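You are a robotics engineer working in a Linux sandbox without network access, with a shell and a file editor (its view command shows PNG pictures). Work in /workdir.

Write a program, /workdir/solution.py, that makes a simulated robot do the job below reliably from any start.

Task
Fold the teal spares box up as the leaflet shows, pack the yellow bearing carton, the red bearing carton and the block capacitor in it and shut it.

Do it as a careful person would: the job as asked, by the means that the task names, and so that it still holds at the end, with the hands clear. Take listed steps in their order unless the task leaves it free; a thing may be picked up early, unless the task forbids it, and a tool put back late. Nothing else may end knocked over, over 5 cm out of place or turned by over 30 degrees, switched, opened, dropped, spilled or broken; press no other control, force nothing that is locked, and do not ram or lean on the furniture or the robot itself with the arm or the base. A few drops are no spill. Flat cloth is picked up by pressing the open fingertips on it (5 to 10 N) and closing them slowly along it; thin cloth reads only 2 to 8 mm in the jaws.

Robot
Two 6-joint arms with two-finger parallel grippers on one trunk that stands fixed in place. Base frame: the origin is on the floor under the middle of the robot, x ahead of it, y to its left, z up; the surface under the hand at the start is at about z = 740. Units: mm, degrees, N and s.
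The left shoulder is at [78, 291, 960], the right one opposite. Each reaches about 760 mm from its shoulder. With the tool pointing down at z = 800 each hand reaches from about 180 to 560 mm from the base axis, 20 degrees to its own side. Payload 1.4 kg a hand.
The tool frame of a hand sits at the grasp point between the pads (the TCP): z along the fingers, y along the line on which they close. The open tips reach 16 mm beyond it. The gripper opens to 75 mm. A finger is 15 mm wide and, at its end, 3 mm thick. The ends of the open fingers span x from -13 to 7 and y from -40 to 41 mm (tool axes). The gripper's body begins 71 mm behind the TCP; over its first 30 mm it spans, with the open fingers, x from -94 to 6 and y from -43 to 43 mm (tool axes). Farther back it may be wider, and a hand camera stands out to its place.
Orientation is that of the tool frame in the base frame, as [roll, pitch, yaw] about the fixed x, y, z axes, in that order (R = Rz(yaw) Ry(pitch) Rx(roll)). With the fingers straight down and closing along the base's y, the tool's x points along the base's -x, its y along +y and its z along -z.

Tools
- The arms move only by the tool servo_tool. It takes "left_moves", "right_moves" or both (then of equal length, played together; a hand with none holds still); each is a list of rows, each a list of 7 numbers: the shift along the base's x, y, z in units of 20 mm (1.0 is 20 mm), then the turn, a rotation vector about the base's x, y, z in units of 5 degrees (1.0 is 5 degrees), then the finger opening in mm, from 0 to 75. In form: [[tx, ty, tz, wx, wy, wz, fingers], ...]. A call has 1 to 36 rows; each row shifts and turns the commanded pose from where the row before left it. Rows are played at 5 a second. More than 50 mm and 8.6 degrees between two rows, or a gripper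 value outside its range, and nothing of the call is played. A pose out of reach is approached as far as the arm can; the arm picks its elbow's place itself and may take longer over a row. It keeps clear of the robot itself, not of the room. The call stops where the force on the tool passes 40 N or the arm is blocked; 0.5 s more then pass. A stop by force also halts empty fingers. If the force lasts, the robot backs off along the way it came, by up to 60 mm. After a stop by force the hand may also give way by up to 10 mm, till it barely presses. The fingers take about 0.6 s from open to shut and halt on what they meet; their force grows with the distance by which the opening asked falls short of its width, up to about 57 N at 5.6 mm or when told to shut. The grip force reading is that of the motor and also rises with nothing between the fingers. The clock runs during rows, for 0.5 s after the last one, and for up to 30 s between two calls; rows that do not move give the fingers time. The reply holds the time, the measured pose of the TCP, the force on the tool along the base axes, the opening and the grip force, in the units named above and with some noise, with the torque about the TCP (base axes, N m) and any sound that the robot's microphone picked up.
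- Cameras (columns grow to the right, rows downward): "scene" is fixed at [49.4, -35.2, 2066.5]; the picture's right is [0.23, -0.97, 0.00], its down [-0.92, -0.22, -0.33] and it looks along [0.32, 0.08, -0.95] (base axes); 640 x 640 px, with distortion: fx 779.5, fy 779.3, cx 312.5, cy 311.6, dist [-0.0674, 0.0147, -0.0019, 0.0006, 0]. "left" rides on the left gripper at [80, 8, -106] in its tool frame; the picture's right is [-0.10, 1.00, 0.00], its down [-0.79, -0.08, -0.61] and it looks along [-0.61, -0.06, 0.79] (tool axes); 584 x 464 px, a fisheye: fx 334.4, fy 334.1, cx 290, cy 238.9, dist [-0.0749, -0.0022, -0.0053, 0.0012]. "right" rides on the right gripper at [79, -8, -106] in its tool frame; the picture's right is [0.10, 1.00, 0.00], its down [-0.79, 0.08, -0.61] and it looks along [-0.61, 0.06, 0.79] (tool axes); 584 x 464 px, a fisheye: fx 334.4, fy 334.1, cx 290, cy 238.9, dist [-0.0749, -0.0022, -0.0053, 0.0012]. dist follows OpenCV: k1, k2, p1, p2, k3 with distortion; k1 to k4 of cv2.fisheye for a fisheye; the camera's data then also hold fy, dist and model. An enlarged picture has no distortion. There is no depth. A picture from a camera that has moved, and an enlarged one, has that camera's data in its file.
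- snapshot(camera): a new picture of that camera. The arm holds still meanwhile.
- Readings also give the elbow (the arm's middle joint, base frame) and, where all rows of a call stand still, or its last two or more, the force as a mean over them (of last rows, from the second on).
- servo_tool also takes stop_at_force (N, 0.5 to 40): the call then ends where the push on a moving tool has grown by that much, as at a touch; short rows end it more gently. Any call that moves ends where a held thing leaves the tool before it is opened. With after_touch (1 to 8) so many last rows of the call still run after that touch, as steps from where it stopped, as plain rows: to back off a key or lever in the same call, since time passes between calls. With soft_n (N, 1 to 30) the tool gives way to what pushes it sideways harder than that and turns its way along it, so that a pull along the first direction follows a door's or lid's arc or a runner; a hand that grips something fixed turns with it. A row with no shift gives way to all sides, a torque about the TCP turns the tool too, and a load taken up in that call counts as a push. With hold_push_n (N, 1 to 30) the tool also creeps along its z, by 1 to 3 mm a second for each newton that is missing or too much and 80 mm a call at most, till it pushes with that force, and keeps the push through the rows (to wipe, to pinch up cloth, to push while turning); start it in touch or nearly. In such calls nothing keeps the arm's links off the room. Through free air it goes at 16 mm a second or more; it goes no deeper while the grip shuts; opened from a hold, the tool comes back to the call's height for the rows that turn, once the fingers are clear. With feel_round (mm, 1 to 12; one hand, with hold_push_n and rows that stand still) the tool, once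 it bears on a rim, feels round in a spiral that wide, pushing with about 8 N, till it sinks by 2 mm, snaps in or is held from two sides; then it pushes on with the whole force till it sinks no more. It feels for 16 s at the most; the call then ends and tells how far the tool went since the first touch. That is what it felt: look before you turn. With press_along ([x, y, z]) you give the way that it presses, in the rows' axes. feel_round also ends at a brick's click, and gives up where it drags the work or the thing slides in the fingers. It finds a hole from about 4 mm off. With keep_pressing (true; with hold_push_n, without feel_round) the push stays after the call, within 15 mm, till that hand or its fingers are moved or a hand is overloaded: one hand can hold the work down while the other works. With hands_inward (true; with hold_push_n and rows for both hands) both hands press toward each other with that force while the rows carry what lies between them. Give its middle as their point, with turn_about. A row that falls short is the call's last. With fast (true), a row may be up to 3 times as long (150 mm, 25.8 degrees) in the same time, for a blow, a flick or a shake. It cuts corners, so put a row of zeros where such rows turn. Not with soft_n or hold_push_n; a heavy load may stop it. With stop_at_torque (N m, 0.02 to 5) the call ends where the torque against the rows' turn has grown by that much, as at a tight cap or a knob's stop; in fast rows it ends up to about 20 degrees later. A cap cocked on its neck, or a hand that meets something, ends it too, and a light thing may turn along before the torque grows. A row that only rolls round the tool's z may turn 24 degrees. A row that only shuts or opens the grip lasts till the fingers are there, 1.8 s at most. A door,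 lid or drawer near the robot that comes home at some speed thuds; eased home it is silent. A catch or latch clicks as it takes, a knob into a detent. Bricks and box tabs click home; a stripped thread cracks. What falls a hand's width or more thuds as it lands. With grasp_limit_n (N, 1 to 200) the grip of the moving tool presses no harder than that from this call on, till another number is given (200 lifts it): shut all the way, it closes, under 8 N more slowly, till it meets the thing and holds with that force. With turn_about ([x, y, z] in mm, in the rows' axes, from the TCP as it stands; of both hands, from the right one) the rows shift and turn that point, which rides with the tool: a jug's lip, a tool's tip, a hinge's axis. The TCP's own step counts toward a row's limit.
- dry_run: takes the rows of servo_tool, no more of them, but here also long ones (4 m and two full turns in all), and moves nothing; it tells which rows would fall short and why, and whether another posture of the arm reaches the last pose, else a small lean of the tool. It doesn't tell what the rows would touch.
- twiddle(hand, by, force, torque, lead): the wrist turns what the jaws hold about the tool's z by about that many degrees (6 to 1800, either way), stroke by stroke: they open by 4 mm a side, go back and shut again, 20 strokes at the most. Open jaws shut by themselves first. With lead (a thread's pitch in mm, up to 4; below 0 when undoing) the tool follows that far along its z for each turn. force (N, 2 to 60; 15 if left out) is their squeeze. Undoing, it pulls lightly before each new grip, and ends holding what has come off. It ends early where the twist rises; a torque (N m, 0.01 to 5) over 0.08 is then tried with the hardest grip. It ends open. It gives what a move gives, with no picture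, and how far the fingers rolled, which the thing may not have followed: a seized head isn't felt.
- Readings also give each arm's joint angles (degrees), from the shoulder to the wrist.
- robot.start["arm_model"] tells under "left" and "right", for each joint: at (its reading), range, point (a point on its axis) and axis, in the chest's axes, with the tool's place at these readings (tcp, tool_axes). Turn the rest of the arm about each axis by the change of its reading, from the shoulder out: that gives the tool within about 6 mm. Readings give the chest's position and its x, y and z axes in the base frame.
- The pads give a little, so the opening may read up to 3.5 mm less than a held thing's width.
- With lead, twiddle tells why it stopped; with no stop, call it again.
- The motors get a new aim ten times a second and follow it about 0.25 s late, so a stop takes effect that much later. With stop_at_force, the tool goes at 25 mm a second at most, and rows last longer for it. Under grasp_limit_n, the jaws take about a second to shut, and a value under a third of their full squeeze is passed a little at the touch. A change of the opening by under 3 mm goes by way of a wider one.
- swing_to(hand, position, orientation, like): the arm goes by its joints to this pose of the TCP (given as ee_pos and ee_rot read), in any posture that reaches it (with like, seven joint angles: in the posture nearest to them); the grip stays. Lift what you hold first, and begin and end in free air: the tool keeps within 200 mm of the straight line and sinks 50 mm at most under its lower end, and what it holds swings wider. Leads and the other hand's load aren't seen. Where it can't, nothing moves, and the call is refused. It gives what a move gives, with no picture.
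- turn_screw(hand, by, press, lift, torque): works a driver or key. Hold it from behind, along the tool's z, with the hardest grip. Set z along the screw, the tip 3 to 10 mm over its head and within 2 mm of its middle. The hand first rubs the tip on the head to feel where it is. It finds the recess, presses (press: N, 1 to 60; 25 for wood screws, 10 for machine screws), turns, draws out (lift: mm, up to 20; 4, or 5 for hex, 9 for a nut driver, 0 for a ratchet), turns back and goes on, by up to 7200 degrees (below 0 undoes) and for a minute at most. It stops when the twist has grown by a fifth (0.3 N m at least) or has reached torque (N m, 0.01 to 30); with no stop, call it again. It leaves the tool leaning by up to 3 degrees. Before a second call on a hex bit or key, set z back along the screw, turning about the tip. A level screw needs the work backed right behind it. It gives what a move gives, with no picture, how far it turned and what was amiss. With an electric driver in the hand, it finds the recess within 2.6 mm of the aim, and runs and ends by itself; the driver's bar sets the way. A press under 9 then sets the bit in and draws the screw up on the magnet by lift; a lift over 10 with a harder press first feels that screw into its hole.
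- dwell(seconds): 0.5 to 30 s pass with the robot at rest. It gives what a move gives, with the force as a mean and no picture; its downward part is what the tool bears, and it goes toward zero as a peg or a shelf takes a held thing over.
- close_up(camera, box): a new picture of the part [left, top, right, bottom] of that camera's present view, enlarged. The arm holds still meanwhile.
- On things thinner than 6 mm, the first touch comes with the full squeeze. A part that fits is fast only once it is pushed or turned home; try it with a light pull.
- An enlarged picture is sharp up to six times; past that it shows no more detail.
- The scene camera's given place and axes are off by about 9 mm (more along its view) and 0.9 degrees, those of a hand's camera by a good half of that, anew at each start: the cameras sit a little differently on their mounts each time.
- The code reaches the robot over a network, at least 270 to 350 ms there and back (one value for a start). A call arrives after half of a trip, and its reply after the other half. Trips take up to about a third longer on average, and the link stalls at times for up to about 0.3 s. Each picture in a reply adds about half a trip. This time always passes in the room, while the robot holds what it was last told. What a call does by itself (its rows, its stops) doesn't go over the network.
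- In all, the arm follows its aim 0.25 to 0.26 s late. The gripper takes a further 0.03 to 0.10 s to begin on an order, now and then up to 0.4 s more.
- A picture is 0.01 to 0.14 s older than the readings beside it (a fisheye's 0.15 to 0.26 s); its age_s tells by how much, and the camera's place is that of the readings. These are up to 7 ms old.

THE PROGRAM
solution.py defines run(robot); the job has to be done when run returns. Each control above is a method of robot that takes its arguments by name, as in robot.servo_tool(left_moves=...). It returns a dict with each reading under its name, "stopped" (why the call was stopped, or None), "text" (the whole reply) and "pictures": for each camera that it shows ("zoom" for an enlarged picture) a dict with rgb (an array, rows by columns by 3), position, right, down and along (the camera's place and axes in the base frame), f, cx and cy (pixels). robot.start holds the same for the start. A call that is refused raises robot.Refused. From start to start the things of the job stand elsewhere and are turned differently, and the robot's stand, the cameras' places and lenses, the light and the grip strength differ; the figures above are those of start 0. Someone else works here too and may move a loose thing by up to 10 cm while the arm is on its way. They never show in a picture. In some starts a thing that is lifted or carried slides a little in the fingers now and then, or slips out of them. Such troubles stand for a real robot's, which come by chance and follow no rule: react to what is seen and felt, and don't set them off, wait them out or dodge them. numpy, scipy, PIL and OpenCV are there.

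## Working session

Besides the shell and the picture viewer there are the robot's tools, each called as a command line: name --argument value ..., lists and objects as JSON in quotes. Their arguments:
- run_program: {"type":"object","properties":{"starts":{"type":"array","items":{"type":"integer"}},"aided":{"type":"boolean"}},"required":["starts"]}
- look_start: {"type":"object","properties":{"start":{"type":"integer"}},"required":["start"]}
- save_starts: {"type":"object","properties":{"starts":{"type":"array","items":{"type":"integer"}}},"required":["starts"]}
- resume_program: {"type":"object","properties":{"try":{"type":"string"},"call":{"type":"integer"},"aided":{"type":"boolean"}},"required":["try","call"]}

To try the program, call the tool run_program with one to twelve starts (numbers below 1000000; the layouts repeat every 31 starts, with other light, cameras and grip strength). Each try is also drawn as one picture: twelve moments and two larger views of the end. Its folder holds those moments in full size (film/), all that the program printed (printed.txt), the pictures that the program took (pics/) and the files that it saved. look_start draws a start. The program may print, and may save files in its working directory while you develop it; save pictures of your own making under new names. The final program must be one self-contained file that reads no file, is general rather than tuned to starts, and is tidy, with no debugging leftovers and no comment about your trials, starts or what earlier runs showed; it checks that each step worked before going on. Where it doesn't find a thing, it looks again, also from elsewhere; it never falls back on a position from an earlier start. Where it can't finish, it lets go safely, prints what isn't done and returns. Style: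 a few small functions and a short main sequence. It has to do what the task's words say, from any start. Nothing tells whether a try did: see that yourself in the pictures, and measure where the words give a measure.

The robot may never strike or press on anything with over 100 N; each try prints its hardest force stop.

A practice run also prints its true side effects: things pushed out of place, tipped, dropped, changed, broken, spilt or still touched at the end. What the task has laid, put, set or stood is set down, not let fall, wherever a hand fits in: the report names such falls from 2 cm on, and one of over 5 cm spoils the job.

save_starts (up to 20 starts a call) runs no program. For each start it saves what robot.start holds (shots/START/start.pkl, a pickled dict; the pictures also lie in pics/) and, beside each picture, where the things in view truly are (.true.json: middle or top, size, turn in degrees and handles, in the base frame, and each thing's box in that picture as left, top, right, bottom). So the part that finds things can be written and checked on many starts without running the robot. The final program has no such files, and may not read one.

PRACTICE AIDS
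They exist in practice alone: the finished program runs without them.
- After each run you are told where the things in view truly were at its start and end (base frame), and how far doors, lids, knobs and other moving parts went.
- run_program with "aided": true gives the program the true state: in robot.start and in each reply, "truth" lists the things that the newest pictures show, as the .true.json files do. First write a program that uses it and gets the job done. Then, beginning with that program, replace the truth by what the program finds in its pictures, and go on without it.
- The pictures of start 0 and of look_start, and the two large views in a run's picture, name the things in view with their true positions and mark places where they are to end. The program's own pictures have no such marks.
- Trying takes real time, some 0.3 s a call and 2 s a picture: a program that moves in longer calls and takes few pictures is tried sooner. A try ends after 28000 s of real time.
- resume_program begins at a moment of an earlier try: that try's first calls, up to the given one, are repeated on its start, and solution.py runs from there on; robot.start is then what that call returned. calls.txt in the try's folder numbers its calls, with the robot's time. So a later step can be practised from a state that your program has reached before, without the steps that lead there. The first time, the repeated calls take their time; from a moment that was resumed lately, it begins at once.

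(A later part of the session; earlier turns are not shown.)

```bash
cd /workdir && wc -l src/*.py && cat src/a_base.py
```

```text
  289 src/a_base.py
  278 src/b_box.py
  357 src/c_cell.py
  319 src/d_fold.py
  219 src/e_items.py
  123 src/f_main.py
 1585 total
"""Fold the teal spares box, pack two cartons and a capacitor in it and shut it.

Lengths are in mm, angles in degrees, forces in N. A pose is a 4 x 4 matrix; that of a
hand has its origin between the ends of the fingers. The box frame lies on the table
under the middle of the floor panel, with x toward the lid.
"""
from collections import namedtuple
from contextlib import contextmanager, suppress

import cv2
import numpy as np
from scipy.ndimage import map_coordinates
from scipy.optimize import least_squares
from scipy.spatial.transform import Rotation

TABLE = 740.0
CARD = 2.7
OPEN = 75.0
UP = np.array([0.0, 0.0, 1.0])
HANDS = ("left", "right")


class Trouble(Exception):
    """A step did not work."""


# ---------------------------------------------------------------- poses

def heading(angle):
    return np.array([np.cos(np.radians(angle)), np.sin(np.radians(angle)), 0.0])


def wrap(angle):
    return (angle + 180.0) % 360.0 - 180.0


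def shift(vector):
    pose = np.eye(4)
    pose[:3, 3] = vector
    return pose


def turn(vector, about=(0.0, 0.0, 0.0)):
    """The pose that turns by a rotation vector about a point."""
    pose = np.eye(4)
    pose[:3, :3] = cv2.Rodrigues(np.radians(np.asarray(vector, float)))[0]
    pose[:3, 3] = about - pose[:3, :3] @ about
    return pose


def turn_between(first, second):
    return Rotation.from_matrix(second[:3, :3] @ first[:3, :3].T).as_rotvec(degrees=True)


def blend(first, second, share):
    pose = turn(share * turn_between(first, second)) @ first
    pose[:3, 3] = first[:3, 3] + share * (second[:3, 3] - first[:3, 3])
    return pose


def carry(pose, points):
    return np.asarray(points, float) @ pose[:3, :3].T + pose[:3, 3]


def on_table(place):
    """The pose of a frame that lies on the table at (x, y, heading)."""
    return shift([place[0], place[1], TABLE]) @ turn(UP * place[2])


def aim(point, camera, pitch=0.0, lean=0.0, toward=0.0):
    """A hand that points down at a point, with its camera on the side of a heading.

    Its top is tipped to the camera's side by pitch, then to the heading toward by lean.
    """
    upright = turn(UP * camera) @ np.diag([1.0, -1.0, -1.0, 1.0])
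    return shift(point) @ turn(heading(toward + 90) * lean) @ turn(heading(camera + 90) * pitch) @ upright


# ---------------------------------------------------------------- arms

SHOULDERS = {"left": np.array([60.0, 300.0, 960.0]), "right": np.array([60.0, -300.0, 960.0])}
JOINT_AXES = np.eye(3)[[2, 1, 1, 1, 0, 2]]
LINKS = np.array([[20, 0, 0], [0, 0, 264], [0, 0, 252.2], [0, 0, 74], [0, 0, 0], [43.8, 0, 182.5]])
JOINT_RANGE = np.array([[-110, 110], [-85, 115], [20, 155], [-73, 100], [-85, 85], [-117, 117]])
STIFFNESS = np.radians([80e3, 80e3, 80e3, 12e3, 12e3, 12e3])  # N mm per degree
FRICTION = np.array([0.12, 0.35, 0.28, 0.34, 0.24, 0.18])  # how far a moving joint trails its command
FLEX = 0.065  # the share of a joint's give that its reading misses
TCP = shift([0, 0, -16])
# Balls (link, x, y, z, radius) that cover the forearm, the wrist, the hand and its camera.
BALLS = np.array([[3, 0, 0, -180, 34], [3, 0, 0, -110, 30], [3, 0, 0, -40, 36], [3, 10, 0, 14, 46], [4, 0, 0, -9, 32],
                  [4, -68, 0, -3, 35], [6, -44, 0, -170, 31], [6, -44, 0, -125, 31], [6, -13, 0, -57, 20], [6, 0, 0, -10, 11],
                  [6, -89, 60, -87, 8], [6, -89, -60, -87, 8], [6, -80, 0, -95, 18], [6, -10, 42, -95, 10],
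                  [6, -10, -42, -95, 10], [6, 38, 0, -135, 8], [6, 87, 0, -133, 15]])

# A way point of a hand: its pose, its opening, and the force and torque (N mm) that it exerts.
Way = namedtuple("Way", "pose width push", defaults=[np.zeros(6)])


def chain(hand, joints):
    """The poses of the shoulder and of the six links, the last being the hand; joints may be an array of postures."""
    poses = [np.broadcast_to(shift(SHOULDERS[hand]), (*joints.shape[:-1], 4, 4))]
    for axis, link, angles in zip(JOINT_AXES, LINKS, np.moveaxis(np.radians(joints), -1, 0)):
        skew = np.pad(np.cross(np.eye(3), axis), (0, 1))
        turned = np.eye(4) + np.multiply.outer(np.sin(angles), skew) + np.multiply.outer(1 - np.cos(angles), skew @ skew)
        poses.append(poses[-1] @ turned @ shift(link))
    return np.stack(poses, -3)


def solve(hand, pose, bent=0):
    """The joint angles for a pose of the hand, or an array of poses; the elbow stays bent by so much."""
    axes = pose[..., :3, :3]
    wrist = pose[..., :3, 3] - axes @ LINKS[5] - SHOULDERS[hand]
    swing = np.arctan2(wrist[..., 1], wrist[..., 0])
    outward = np.stack([np.cos(swing), np.sin(swing), 0 * swing], -1)
    fingers = axes[..., 2]
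    pitch = np.arctan2(-(fingers * outward).sum(-1), -fingers[..., 2])
    tilt = -np.arcsin((fingers * np.cross(UP, outward)).sum(-1))
    unrolled = UP * np.sin(pitch)[..., None] - outward * np.cos(pitch)[..., None]
    roll = np.arctan2(-(unrolled * axes[..., 1]).sum(-1), (unrolled * axes[..., 0]).sum(-1))
    upper, fore, link = LINKS[1:4, 2]
    out = np.hypot(wrist[..., 0], wrist[..., 1]) - LINKS[0, 0] + link * np.sin(pitch)
    high = wrist[..., 2] + link * np.cos(pitch)
    elbow = np.arccos(np.clip((out ** 2 + high ** 2 - upper ** 2 - fore ** 2) / (2 * upper * fore), -1, heading(bent)[0]))
    lift = np.arctan2(out, high) - np.arctan2(fore * np.sin(elbow), upper + fore * np.cos(elbow))
    return np.degrees(np.stack([swing, lift, elbow, np.pi + pitch - lift - elbow, tilt, roll], -1))


def joint_margins(hand, poses):
    """By how many degrees the tightest joint stays within its range at each pose."""
    joints = solve(hand, np.asarray(poses))
    return np.minimum(joints - JOINT_RANGE[:, 0], JOINT_RANGE[:, 1] - joints).min(-1)


def balls(hand, joints):
    poses = np.take(chain(hand, joints), BALLS[:, 0], -3)
    return np.einsum("...kij,kj->...ki", poses[..., :3, :3], BALLS[:, 1:4]) + poses[..., :3, 3]


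def clearance(left, right):
    """How far the arms are apart in each pair of postures."""
    apart = np.linalg.norm(balls("left", left)[..., None, :] - balls("right", right)[..., None, :, :], axis=-1)
    return (apart - BALLS[:, 4:] - BALLS[:, 4]).min((-2, -1))


def give(hand, joints, push):
    """By how much the soft joints give way when the hand pushes."""
    poses = chain(hand, joints)
    axes = np.einsum("...kij,kj->...ki", poses[..., :6, :3, :3], JOINT_AXES)
    levers = np.cross(axes, poses[..., 6:, :3, 3] - poses[..., :6, :3, 3])
    return np.einsum("...kj,...j->...k", np.concatenate([levers, axes], -1), push) / STIFFNESS


class Arm:
    """One soft arm: what it reads, what it was told and how both differ from the truth."""

    def __init__(self, name, start):
        self.name = name
        self.offsets = np.zeros(6)
        self.slack = np.zeros(6)
        self.read(start)
        self.lens = np.linalg.inv(self.read_pose) @ camera_pose(start["pictures"][name])
        self.mount = np.eye(4)
        self.restart()

    def read(self, reply):
        angles = Rotation.from_euler("xyz", reply[self.name + "_ee_rot"], degrees=True)
        tcp = shift(reply[self.name + "_ee_pos"]) @ turn(angles.as_rotvec(degrees=True))
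        self.read_pose = tcp @ np.linalg.inv(TCP)
        self.joints = solve(self.name, self.read_pose)
        self.width = np.clip(reply[self.name + "_width"], 0, OPEN)

    def restart(self):
        """After a stop the robot commands about the pose that it measured."""
        self.command = self.read_pose @ TCP
        self.wanted, self.flex = self.joints, 0.0
        self.way = Way(self.pose, self.width)
        self.adrift = True

    @property
    def pose(self):
        return chain(self.name, self.joints + self.offsets - self.flex)[6]

    def rows(self, way):
        """The rows that take the hand to a way point and make it push with its force."""
        joints = solve(self.name, way.pose, 17)
        wanted = joints - self.offsets
        self.slack = np.clip(self.slack + (wanted - self.wanted) / 0.3, -1, 1)
        deflection = give(self.name, joints, way.push)
        deep = chain(self.name, joints + deflection)[6] @ TCP
        excess = max(np.linalg.norm((deep - way.pose @ TCP)[:3, 3]) / 108, np.linalg.norm(turn_between(way.pose, deep)) / 18, 1)
        command = chain(self.name, wanted + FRICTION * self.slack + deflection / excess)[6] @ TCP
        step = np.r_[(command - self.command)[:3, 3] / 20, turn_between(self.command, command) / 5]
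        count = int(max(np.linalg.norm(step[:3]) / 2.45, np.linalg.norm(step[3:]) / 1.7)) + 1
        self.command, self.wanted, self.way, self.flex = command, wanted, way, FLEX * deflection / excess
        return [[*map(float, step / count), float(way.width)]] * count


def steps_between(first, second, step):
    """How many rows it takes between two way points, at step mm a row and with a gentle change of force."""
    return int(max(np.linalg.norm((second.pose - first.pose)[:3, 3]) / step,
                   np.linalg.norm(turn_between(first.pose, second.pose)) / 7,
                   np.linalg.norm((second.push - first.push)[:3]) / 5) - 1e-6) + 1


def between(first, second, count):
    return [Way(blend(first.pose, second.pose, share), second.width, first.push + share * (second.push - first.push))
            for share in np.arange(1, count + 1) / count]


def line(first, second, step):
    return between(first, second, steps_between(first, second, step))


# ---------------------------------------------------------------- cameras

def camera_pose(picture):
    pose = shift(picture["position"])
    axes = np.stack([picture["right"], picture["down"], picture["along"]], 1)
    pose[:3, :3] = Rotation.from_matrix(axes).as_matrix()
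    return pose


def project(picture, eye, points):
    """The pixels of points, for a camera at the pose eye."""
    x, y, z = np.moveaxis((points - eye[:3, 3]) @ eye[:3, :3], -1, 0)
    if picture.get("model") == "fisheye":
        radius = np.hypot(x, y) + 1e-9
        angle = np.minimum(np.arctan2(radius, z), 1.3)
        gain = angle * np.polyval([*picture["dist"][::-1], 1], angle ** 2) / radius
    else:
        k1, k2 = picture.get("dist", (0, 0))[:2]
        gain = np.polyval([k2, k1, 1], (x ** 2 + y ** 2) / z ** 2) / z
    return np.stack([picture["cx"] + picture["f"] * gain * x,
                     picture["cy"] + picture.get("fy", picture["f"]) * gain * y], -1)


def sample(image, pixels):
    return map_coordinates(image, [pixels[..., 1], pixels[..., 0]], order=1, cval=0.0)


def tealness(rgb):
    """Well above 0 on the card, below 0 on the table and on cut edges, near 0 on the grey robot."""
    rgb = rgb.astype("f4")
    return (rgb[..., 1] + rgb[..., 2] - 2 * rgb[..., 0]) / (rgb.sum(-1) + 30)


FINGER_ENDS = np.array([[5.3, -38.9, -0.3], [5.3, 38.9, -0.3]])


def find_finger_end(picture, near):
    """The pixel of the tip of a grey finger that is seen against the card, or None."""
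    size, scale = 180, picture["f"] / 668
    to_picture = np.array([[scale, 0, near[0] - scale * size / 2], [0, scale, near[1] - scale * size / 2]])
    patch = cv2.warpAffine(cv2.GaussianBlur(picture["rgb"].astype("f4"), (0, 0), 0.7), to_picture, (size, size),
                           flags=cv2.INTER_CUBIC | cv2.WARP_INVERSE_MAP, borderMode=cv2.BORDER_REPLICATE)
    grey = (np.ptp(patch, axis=-1) < 0.2 * (patch.max(-1) + 15)).astype("u1")
    labels = cv2.connectedComponents(cv2.morphologyEx(grey, cv2.MORPH_OPEN, np.ones((3, 3), "u1")))[1]
    if not labels[-1].any():
        return None
    finger = labels == np.bincount(labels[-1][labels[-1] > 0]).argmax()
    row = np.argmax(finger.any(1))
    column = int(np.nonzero(finger[row])[0].mean())
    if not (14 <= row <= size - 25 and 14 < column < size - 14) or finger[row + 12].sum() > 30:
        return None
    behind = np.median(patch[row - 12:row - 7, column - 6:column + 7], (0, 1))
    own = np.median(patch[row + 8:row + 14][finger[row + 8:row + 14]], 0)
    hue = behind - behind.mean()
    share = (patch[row - 8:row + 12, column - 12:column + 13] - own) @ hue / (hue @ (behind - own))
    tip = cv2.resize(share, None, fx=4, fy=4, interpolation=cv2.INTER_CUBIC) < 0.5
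    top = np.argmax(tip.sum(1) >= 24)
    if tip[top].sum() < 24:
        return None
    return to_picture @ [column - 12.375 + np.nonzero(tip[top:top + 24])[1].mean() / 4, row - 8.5 + top / 4, 1]


def fit_mount(picture, lens):
    """How a hand's camera is off its given place, from where it sees the open fingers; or None."""
    ends = [find_finger_end(picture, pixel) for pixel in project(picture, lens, FINGER_ENDS)]
    if ends[0] is None or ends[1] is None:
        return None

    def mount(error):
        return shift(error[:3]) @ turn(error[3:], lens[:3, 3])

    def misfit(error):
        pixels = project(picture, mount(error) @ lens, FINGER_ENDS) - ends
        return np.r_[pixels.ravel() * 1000 / picture["f"], error[:3] / 5, error[3:] / 0.4]

    return mount(least_squares(misfit, np.zeros(6)).x)
```

```bash
cd /workdir && cat src/b_box.py
```

```text
# ---------------------------------------------------------------- the box

# A panel hangs on its parent by a crease through the point hinge and lies toward the heading out.
Panel = namedtuple("Panel", "parent hinge out outline")


def both_halves(half):
    return half + [(x, -y) for x, y in half[::-1]]


def blank_panels():
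    panels = {
        "floor": Panel(None, (0, 0), 0, both_halves([(71.5, 76.5), (-71.5, 76.5)])),
        "front wall": Panel("floor", (-71.5, 0), 180, both_halves([(-71.5, 77.8), (-119.6, 77.8)])),
        "wall top": Panel("front wall", (-119.6, 0), 180, both_halves([(-119.6, 73.6), (-126.5, 73.6)])),
        "inner wall": Panel("wall top", (-126.5, 0), 180, both_halves(
            [(-126.5, 73.5), (-173, 70.7), (-173, 61), (-175.7, 59), (-175.7, 25), (-173, 23)])),
        "back wall": Panel("floor", (71.5, 0), 0, both_halves([(119.7, 77.8), (71.5, 77.8)])),
        "lid": Panel("back wall", (119.7, 0), 0, both_halves([(252.7, 72), (119.7, 72)])),
        "flap": Panel("lid", (252.7, 0), 0, both_halves([(293, 55.5), (252.7, 66.5)]))}
    for side, sign in (("left", 1), ("right", -1)):
        for name, parent, hinge, out, outline in (
                ("side", "floor", (0, 76.5), 90, [(68.2, 76.5), (68.2, 124.5), (-68.2, 124.5), (-68.2, 76.5)]),
                ("front ear", side + " side", (-68.2, 100), 180,
                 [(-68.2, 122.7), (-108, 122.7), (-127.8, 112.3), (-127.8, 79.4), (-68.2, 79.4)]),
                ("back ear", side + " side", (68.2, 100), 0,
                 [(68.2, 79.4), (123.3, 79.4), (123.3, 112.3), (104.5, 122.7), (68.2, 122.7)]),
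                ("wing", "lid", (200, 72), 90,
                 [(245, 72), (231, 111.7), (170, 111.7), (146, 98), (133, 87), (127.5, 79), (126, 72)])):
            panels[f"{side} {name}"] = Panel(parent, (hinge[0], sign * hinge[1]), sign * out,
                                             [(x, sign * y) for x, y in outline[::sign]])
    return panels


PANELS = blank_panels()
NAMES = list(PANELS)
MAP_CORNER = np.array([-200, -150])


def panel_map():
    """The number of the panel at each half millimetre of the flat blank."""
    numbers = np.full((600, 1040), -1, np.int32)
    for number, panel in enumerate(PANELS.values()):
        cv2.fillPoly(numbers, [np.rint((np.array(panel.outline) - MAP_CORNER) * 2).astype("i4")], number)
    return numbers


PANEL_MAP = panel_map()


def panel_at(points):
    cells = np.rint(np.clip((points[..., :2] - MAP_CORNER) * 2, 0, [1039, 599])).astype(int)
    return PANEL_MAP[cells[..., 1], cells[..., 0]]


def rim_points():
    """Points along the panels' edges: their panels, places and outward normals, and if the edge is a cut one."""
    rim = []
    for number, panel in enumerate(PANELS.values()):
        corners = np.c_[panel.outline, np.full(len(panel.outline), CARD / 2)]
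        for first, second in zip(corners, np.roll(corners, -1, 0)):
            length = np.linalg.norm(second - first)
            along = (second - first) / length
            rim += [(number, first + along * far, np.cross(along, UP)) for far in np.arange(4, length - 3, 5)]
    numbers, points, normals = map(np.array, zip(*rim))
    return numbers, points, normals, panel_at(points + 0.8 * normals) < 0


RIM_PANELS, RIM_POINTS, RIM_NORMALS, RIM_CUT = rim_points()


def panel_poses(shape):
    """The poses that take each panel from the flat blank to its place. A shape is x, y, heading and the creases' angles."""
    poses = {None: on_table(shape[:3])}
    for (name, panel), angle in zip(PANELS.items(), [0, *shape[3:]]):
        poses[name] = poses[panel.parent] @ turn(heading(panel.out - 90) * angle, (*panel.hinge, CARD / 2))
    return np.array([poses[name] for name in NAMES])


def first_hit(poses, origin, points):
    """Where the lines from origin through points first meet the card, as a share of the way to the points."""
    nearest = np.full(points.shape[:-1], np.inf)
    for number, back in enumerate(np.linalg.inv(poses)):
        start = carry(back, origin)
        rays = carry(back, points) - start
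        share = (CARD * (start[2] > CARD / 2) - start[2]) / (rays[..., 2] + 1e-9)
        meets = (share > 0) & (panel_at(start + share[..., None] * rays) == number)
        nearest = np.where(meets, np.minimum(nearest, share), nearest)
    return nearest


def rim_in_space(poses, origin):
    """The rim points on those faces of the card that look toward origin, and their outward normals."""
    poses = poses[RIM_PANELS]
    points = np.einsum("kij,kj->ki", poses[:, :3, :3], RIM_POINTS) + poses[:, :3, 3]
    faces = poses[:, :3, 2]
    points += faces * np.sign(((origin - points) * faces).sum(1))[:, None] * CARD / 2
    return points, np.einsum("kij,kj->ki", poses[:, :3, :3], RIM_NORMALS), faces


class View:
    """A picture, made ready for finding the card's edges in it."""

    def __init__(self, picture):
        self.picture = picture
        rgb = picture["rgb"].astype("f4")
        self.teal = tealness(rgb)
        self.level = rgb[..., 1] + rgb[..., 2] - 2 * rgb[..., 0]
        self.lit = (cv2.erode(cv2.dilate(rgb.max(-1), np.ones((5, 5))), np.ones((17, 17))) > 6).astype("f4")

    def rim(self, shape, eye):
        """The rim points that should show as an edge: their numbers, pixels and outward directions."""
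        poses, origin = panel_poses(shape), eye[:3, 3]
        points, normals, faces = rim_in_space(poses, origin)
        pixels = project(self.picture, eye, points)
        along = project(self.picture, eye, points + np.cross(normals, faces)) - pixels
        across = along[:, ::-1] * [1, -1] / (np.linalg.norm(along, axis=1)[:, None] + 1e-9)
        across *= np.sign(((project(self.picture, eye, points + normals) - pixels) * across).sum(1))[:, None]
        sight = (origin - points) / np.linalg.norm(origin - points, axis=1)[:, None]
        beyond = normals - sight * (normals * sight).sum(1)[:, None]
        beyond /= np.linalg.norm(beyond, axis=1)[:, None]
        free = np.isinf(first_hit(poses, origin, points + 2.5 * beyond))
        striped = RIM_CUT & ((normals * sight).sum(1) > 0.55) & (points[:, 2] > TABLE + 10)
        shown = (free | striped) & (first_hit(poses, origin, points) > 0.98) & (sample(self.lit, pixels) > 0.9)
        plain = ~striped & np.isfinite(first_hit(poses, origin, points - 3.5 * beyond))
        return np.nonzero(shown)[0], pixels[shown], across[shown], plain[shown]

    def edges(self, pixels, across, reach):
        """How far out from each pixel the teal ends, and whether such an end was found."""
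        steps = np.arange(-reach - 6, reach + 6.1, 0.5)
        lines = pixels[:, None] + steps[:, None] * across[:, None]
        aside = across[:, None, ::-1] * [2, -2]
        teal, level = (sum(sample(image, lines + k * aside) for k in (-1, 0, 1)) / 3 for image in (self.teal, self.level))
        ends = (teal[:, 6:-18] > 0.18) & (np.minimum(teal[:, 17:-7], teal[:, 22:-2]) < -0.04)
        drop = np.where(ends, level[:, 8:-16] - level[:, 16:-8], 0) / (1 + np.abs(steps[12:-12]) / reach)
        best = drop.argmax(1) + 12
        near = np.take_along_axis(level, best[:, None] + np.arange(-6, 7), 1)
        inside, outside = near[:, :2].mean(1)[:, None], near[:, -2:].mean(1)[:, None]
        filled = np.clip((near - outside) / (inside - outside + 1e-6), 0, 1).sum(1)
        return steps[best] + (filled - 6.5) / 2, drop.max(1, initial=0) > 8

    def agreement(self, shape, eye):
        """How many rim points show an edge where they should, and how many plainly do not."""
        _, pixels, across, plain = self.rim(shape, eye)
        found = self.edges(pixels, across, 2.5)[1]
        wrong = (sample(self.teal, pixels - 4 * across) < -0.1) | (sample(self.teal, pixels + 3 * across) > 0.25)
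        return found.sum(), (wrong & plain & ~found).sum()


CELL = 4.0
GROUND = np.stack(np.meshgrid(np.arange(80, 900, CELL), np.arange(-560, 560, CELL), [TABLE], indexing="ij"), -1)[:, :, 0]


def search_box(views, shape, turns):
    """The place (x, y, heading) at which the box best covers the teal in some (view, eye) pairs."""
    votes = 0
    for view, eye in views:
        pixels = project(view.picture, eye, GROUND)
        teal = sample(view.teal, pixels) * sample(view.lit, pixels)
        votes = votes + 1.0 * (teal > 0.2) - 1.0 * (teal < -0.1)
    span = np.arange(-320, 321, CELL)
    patch = np.stack(np.meshgrid(span, span, [0], indexing="ij"), -1)[:, :, 0] + [shape[0], shape[1], TABLE]
    cover = np.isfinite(first_hit(panel_poses(shape), views[0][1][:3, 3], patch)).astype("f4")
    stamp = 2 * cover - cv2.dilate(cover, np.ones((11, 11)))
    middle = len(span) // 2
    votes = np.pad(np.clip(votes, -1, 1).astype("f4"), middle)
    best = []
    for angle in turns:
        turned = cv2.warpAffine(stamp, cv2.getRotationMatrix2D((middle, middle), float(angle), 1), stamp.shape)
        score, cell = cv2.minMaxLoc(cv2.matchTemplate(votes, turned, cv2.TM_CCORR))[1::2]
        best.append((score, *GROUND[cell[1], cell[0], :2], shape[2] + angle))
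    return np.array(max(best)[1:])


def standing(shape):
    """The points of the rim that stand above the table."""
    rim = rim_in_space(panel_poses(shape), UP)[0]
    return rim[rim[:, 2] > TABLE + 14]


def gap(points, point):
    """How far, on the table's plane, a point is from the nearest of some points."""
    return np.linalg.norm(points[:, :2] - point[:2], axis=1).min(initial=999)


def reset(state, cover, index, value, spread):
    state[index] = value
    cover[index, :] = cover[:, index] = 0
    cover[index, index] = np.square(spread)


Fit = namedtuple("Fit", "score right wrong state cover")


class Tracker:
    """A Kalman filter for the arms' joint offsets and the box's shape, fed by the hand cameras."""

    def __init__(self, arms):
        self.state = np.zeros(15 + len(NAMES) - 1)
        self.cover = np.diag(np.r_[[2.5] * 12, 30, 30, 5, [0.2] * (len(NAMES) - 1)] ** 2)
        self.shape = self.state[12:]
        for number, arm in enumerate(arms.values()):
            arm.offsets = self.state[6 * number:6 * number + 6]

    @property
    def place(self):
        return self.shape[:3].copy()

    @property
    def frame(self):
        return on_table(self.shape)

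    def angle(self, name):
        return self.shape[2 + NAMES.index(name)]

    def expect_place(self, place):
        reset(self.state, self.cover, [12, 13, 14], place, [30, 30, 10])

    def expect_angle(self, name, angle, spread=8.0):
        reset(self.state, self.cover, 14 + NAMES.index(name), angle, spread)

    def eye(self, arm, view, state=None):
        """Where the camera truly was when it took a picture."""
        first = 6 * HANDS.index(arm.name)
        offsets = (self.state if state is None else state)[first:first + 6]
        joints = solve(arm.name, camera_pose(view.picture) @ np.linalg.inv(arm.lens))
        return chain(arm.name, joints + offsets)[6] @ arm.mount @ arm.lens

    def fit(self, arm, view, guess, search, moved):
        """Explain a picture's edges from a guess of some angles, perhaps searching for the box and taking it as moved."""
        expected, cover = self.state.copy(), self.cover.copy()
        for name, angle in guess.items():
            reset(expected, cover, 14 + NAMES.index(name), angle, 8)
        state = expected.copy()
        if search:
            state[12:15] = search_box([(view, self.eye(arm, view))], state[12:], np.arange(-60, 61, 3))
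        if moved:
            reset(expected, cover, [12, 13, 14], state[12:15], [30, 30, 10])
        first = 6 * HANDS.index(arm.name)
        drift = np.r_[np.zeros(12), 1.0, 1.0, 0.4, np.where(np.abs(state[15:]) > 3, 1.0, 0.1)]
        drift[first:first + 6] = 0.15
        prior = np.linalg.inv(cover + np.diag(drift ** 2))

        def pixels_at(state, numbers):
            eye = self.eye(arm, view, state)
            return project(view.picture, eye, rim_in_space(panel_poses(state[12:]), eye[:3, 3])[0][numbers])

        for reach in (30,) * search + (20, 10, 5, 3, 3):
            numbers, pixels, across, _ = view.rim(state[12:], self.eye(arm, view, state))
            miss, found = view.edges(pixels, across, reach)
            slopes = np.zeros((len(numbers), len(state)))
            for index in np.nonzero(drift > 0.1)[0]:
                nudged = state + 0.01 * (np.arange(len(state)) == index)
                slopes[:, index] = np.clip(((pixels_at(nudged, numbers) - pixels) * across).sum(1) / 0.01, -30, 30)
            noise, step = max(reach / 4, 1.0), np.zeros(len(state))
            for _ in range(6):
                weights = found * np.where(RIM_CUT[numbers], 1, 0.1) / (noise ** 2 + (miss - slopes @ step) ** 2)
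                information = prior + slopes.T @ (weights[:, None] * slopes)
                step = np.linalg.solve(information, prior @ (expected - state) + slopes.T @ (weights * miss))
            state += step
        right, wrong = view.agreement(state[12:], self.eye(arm, view, state))
        surprise = (state - expected) @ prior @ (state - expected) / 2 + 8 * moved + 3 * bool(guess)
        return Fit(right - wrong - surprise, right, wrong, state, np.linalg.inv(information))

    def update(self, arm, view, guesses=()):
        """Take in a picture, going on from whichever explanation of it fits best."""
        fits = []
        for search, moved in ((False, False), (True, False), (True, True)):
            fits += [self.fit(arm, view, guess, search, moved) for guess in ({}, *guesses)]
            best = max(fits, key=lambda fit: fit.score)
            if best.right > 60 and best.score > 0.85 * best.right and best.score + best.wrong > best.right - 14:
                break
        self.last = (best.right, best.wrong, [round(fit.score) for fit in fits])  #dbg
        if best.right < 30 or best.wrong > 0.4 * best.right:
            raise Trouble("the box does not show as expected")
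        self.state[:], self.cover = best.state, best.cover
```

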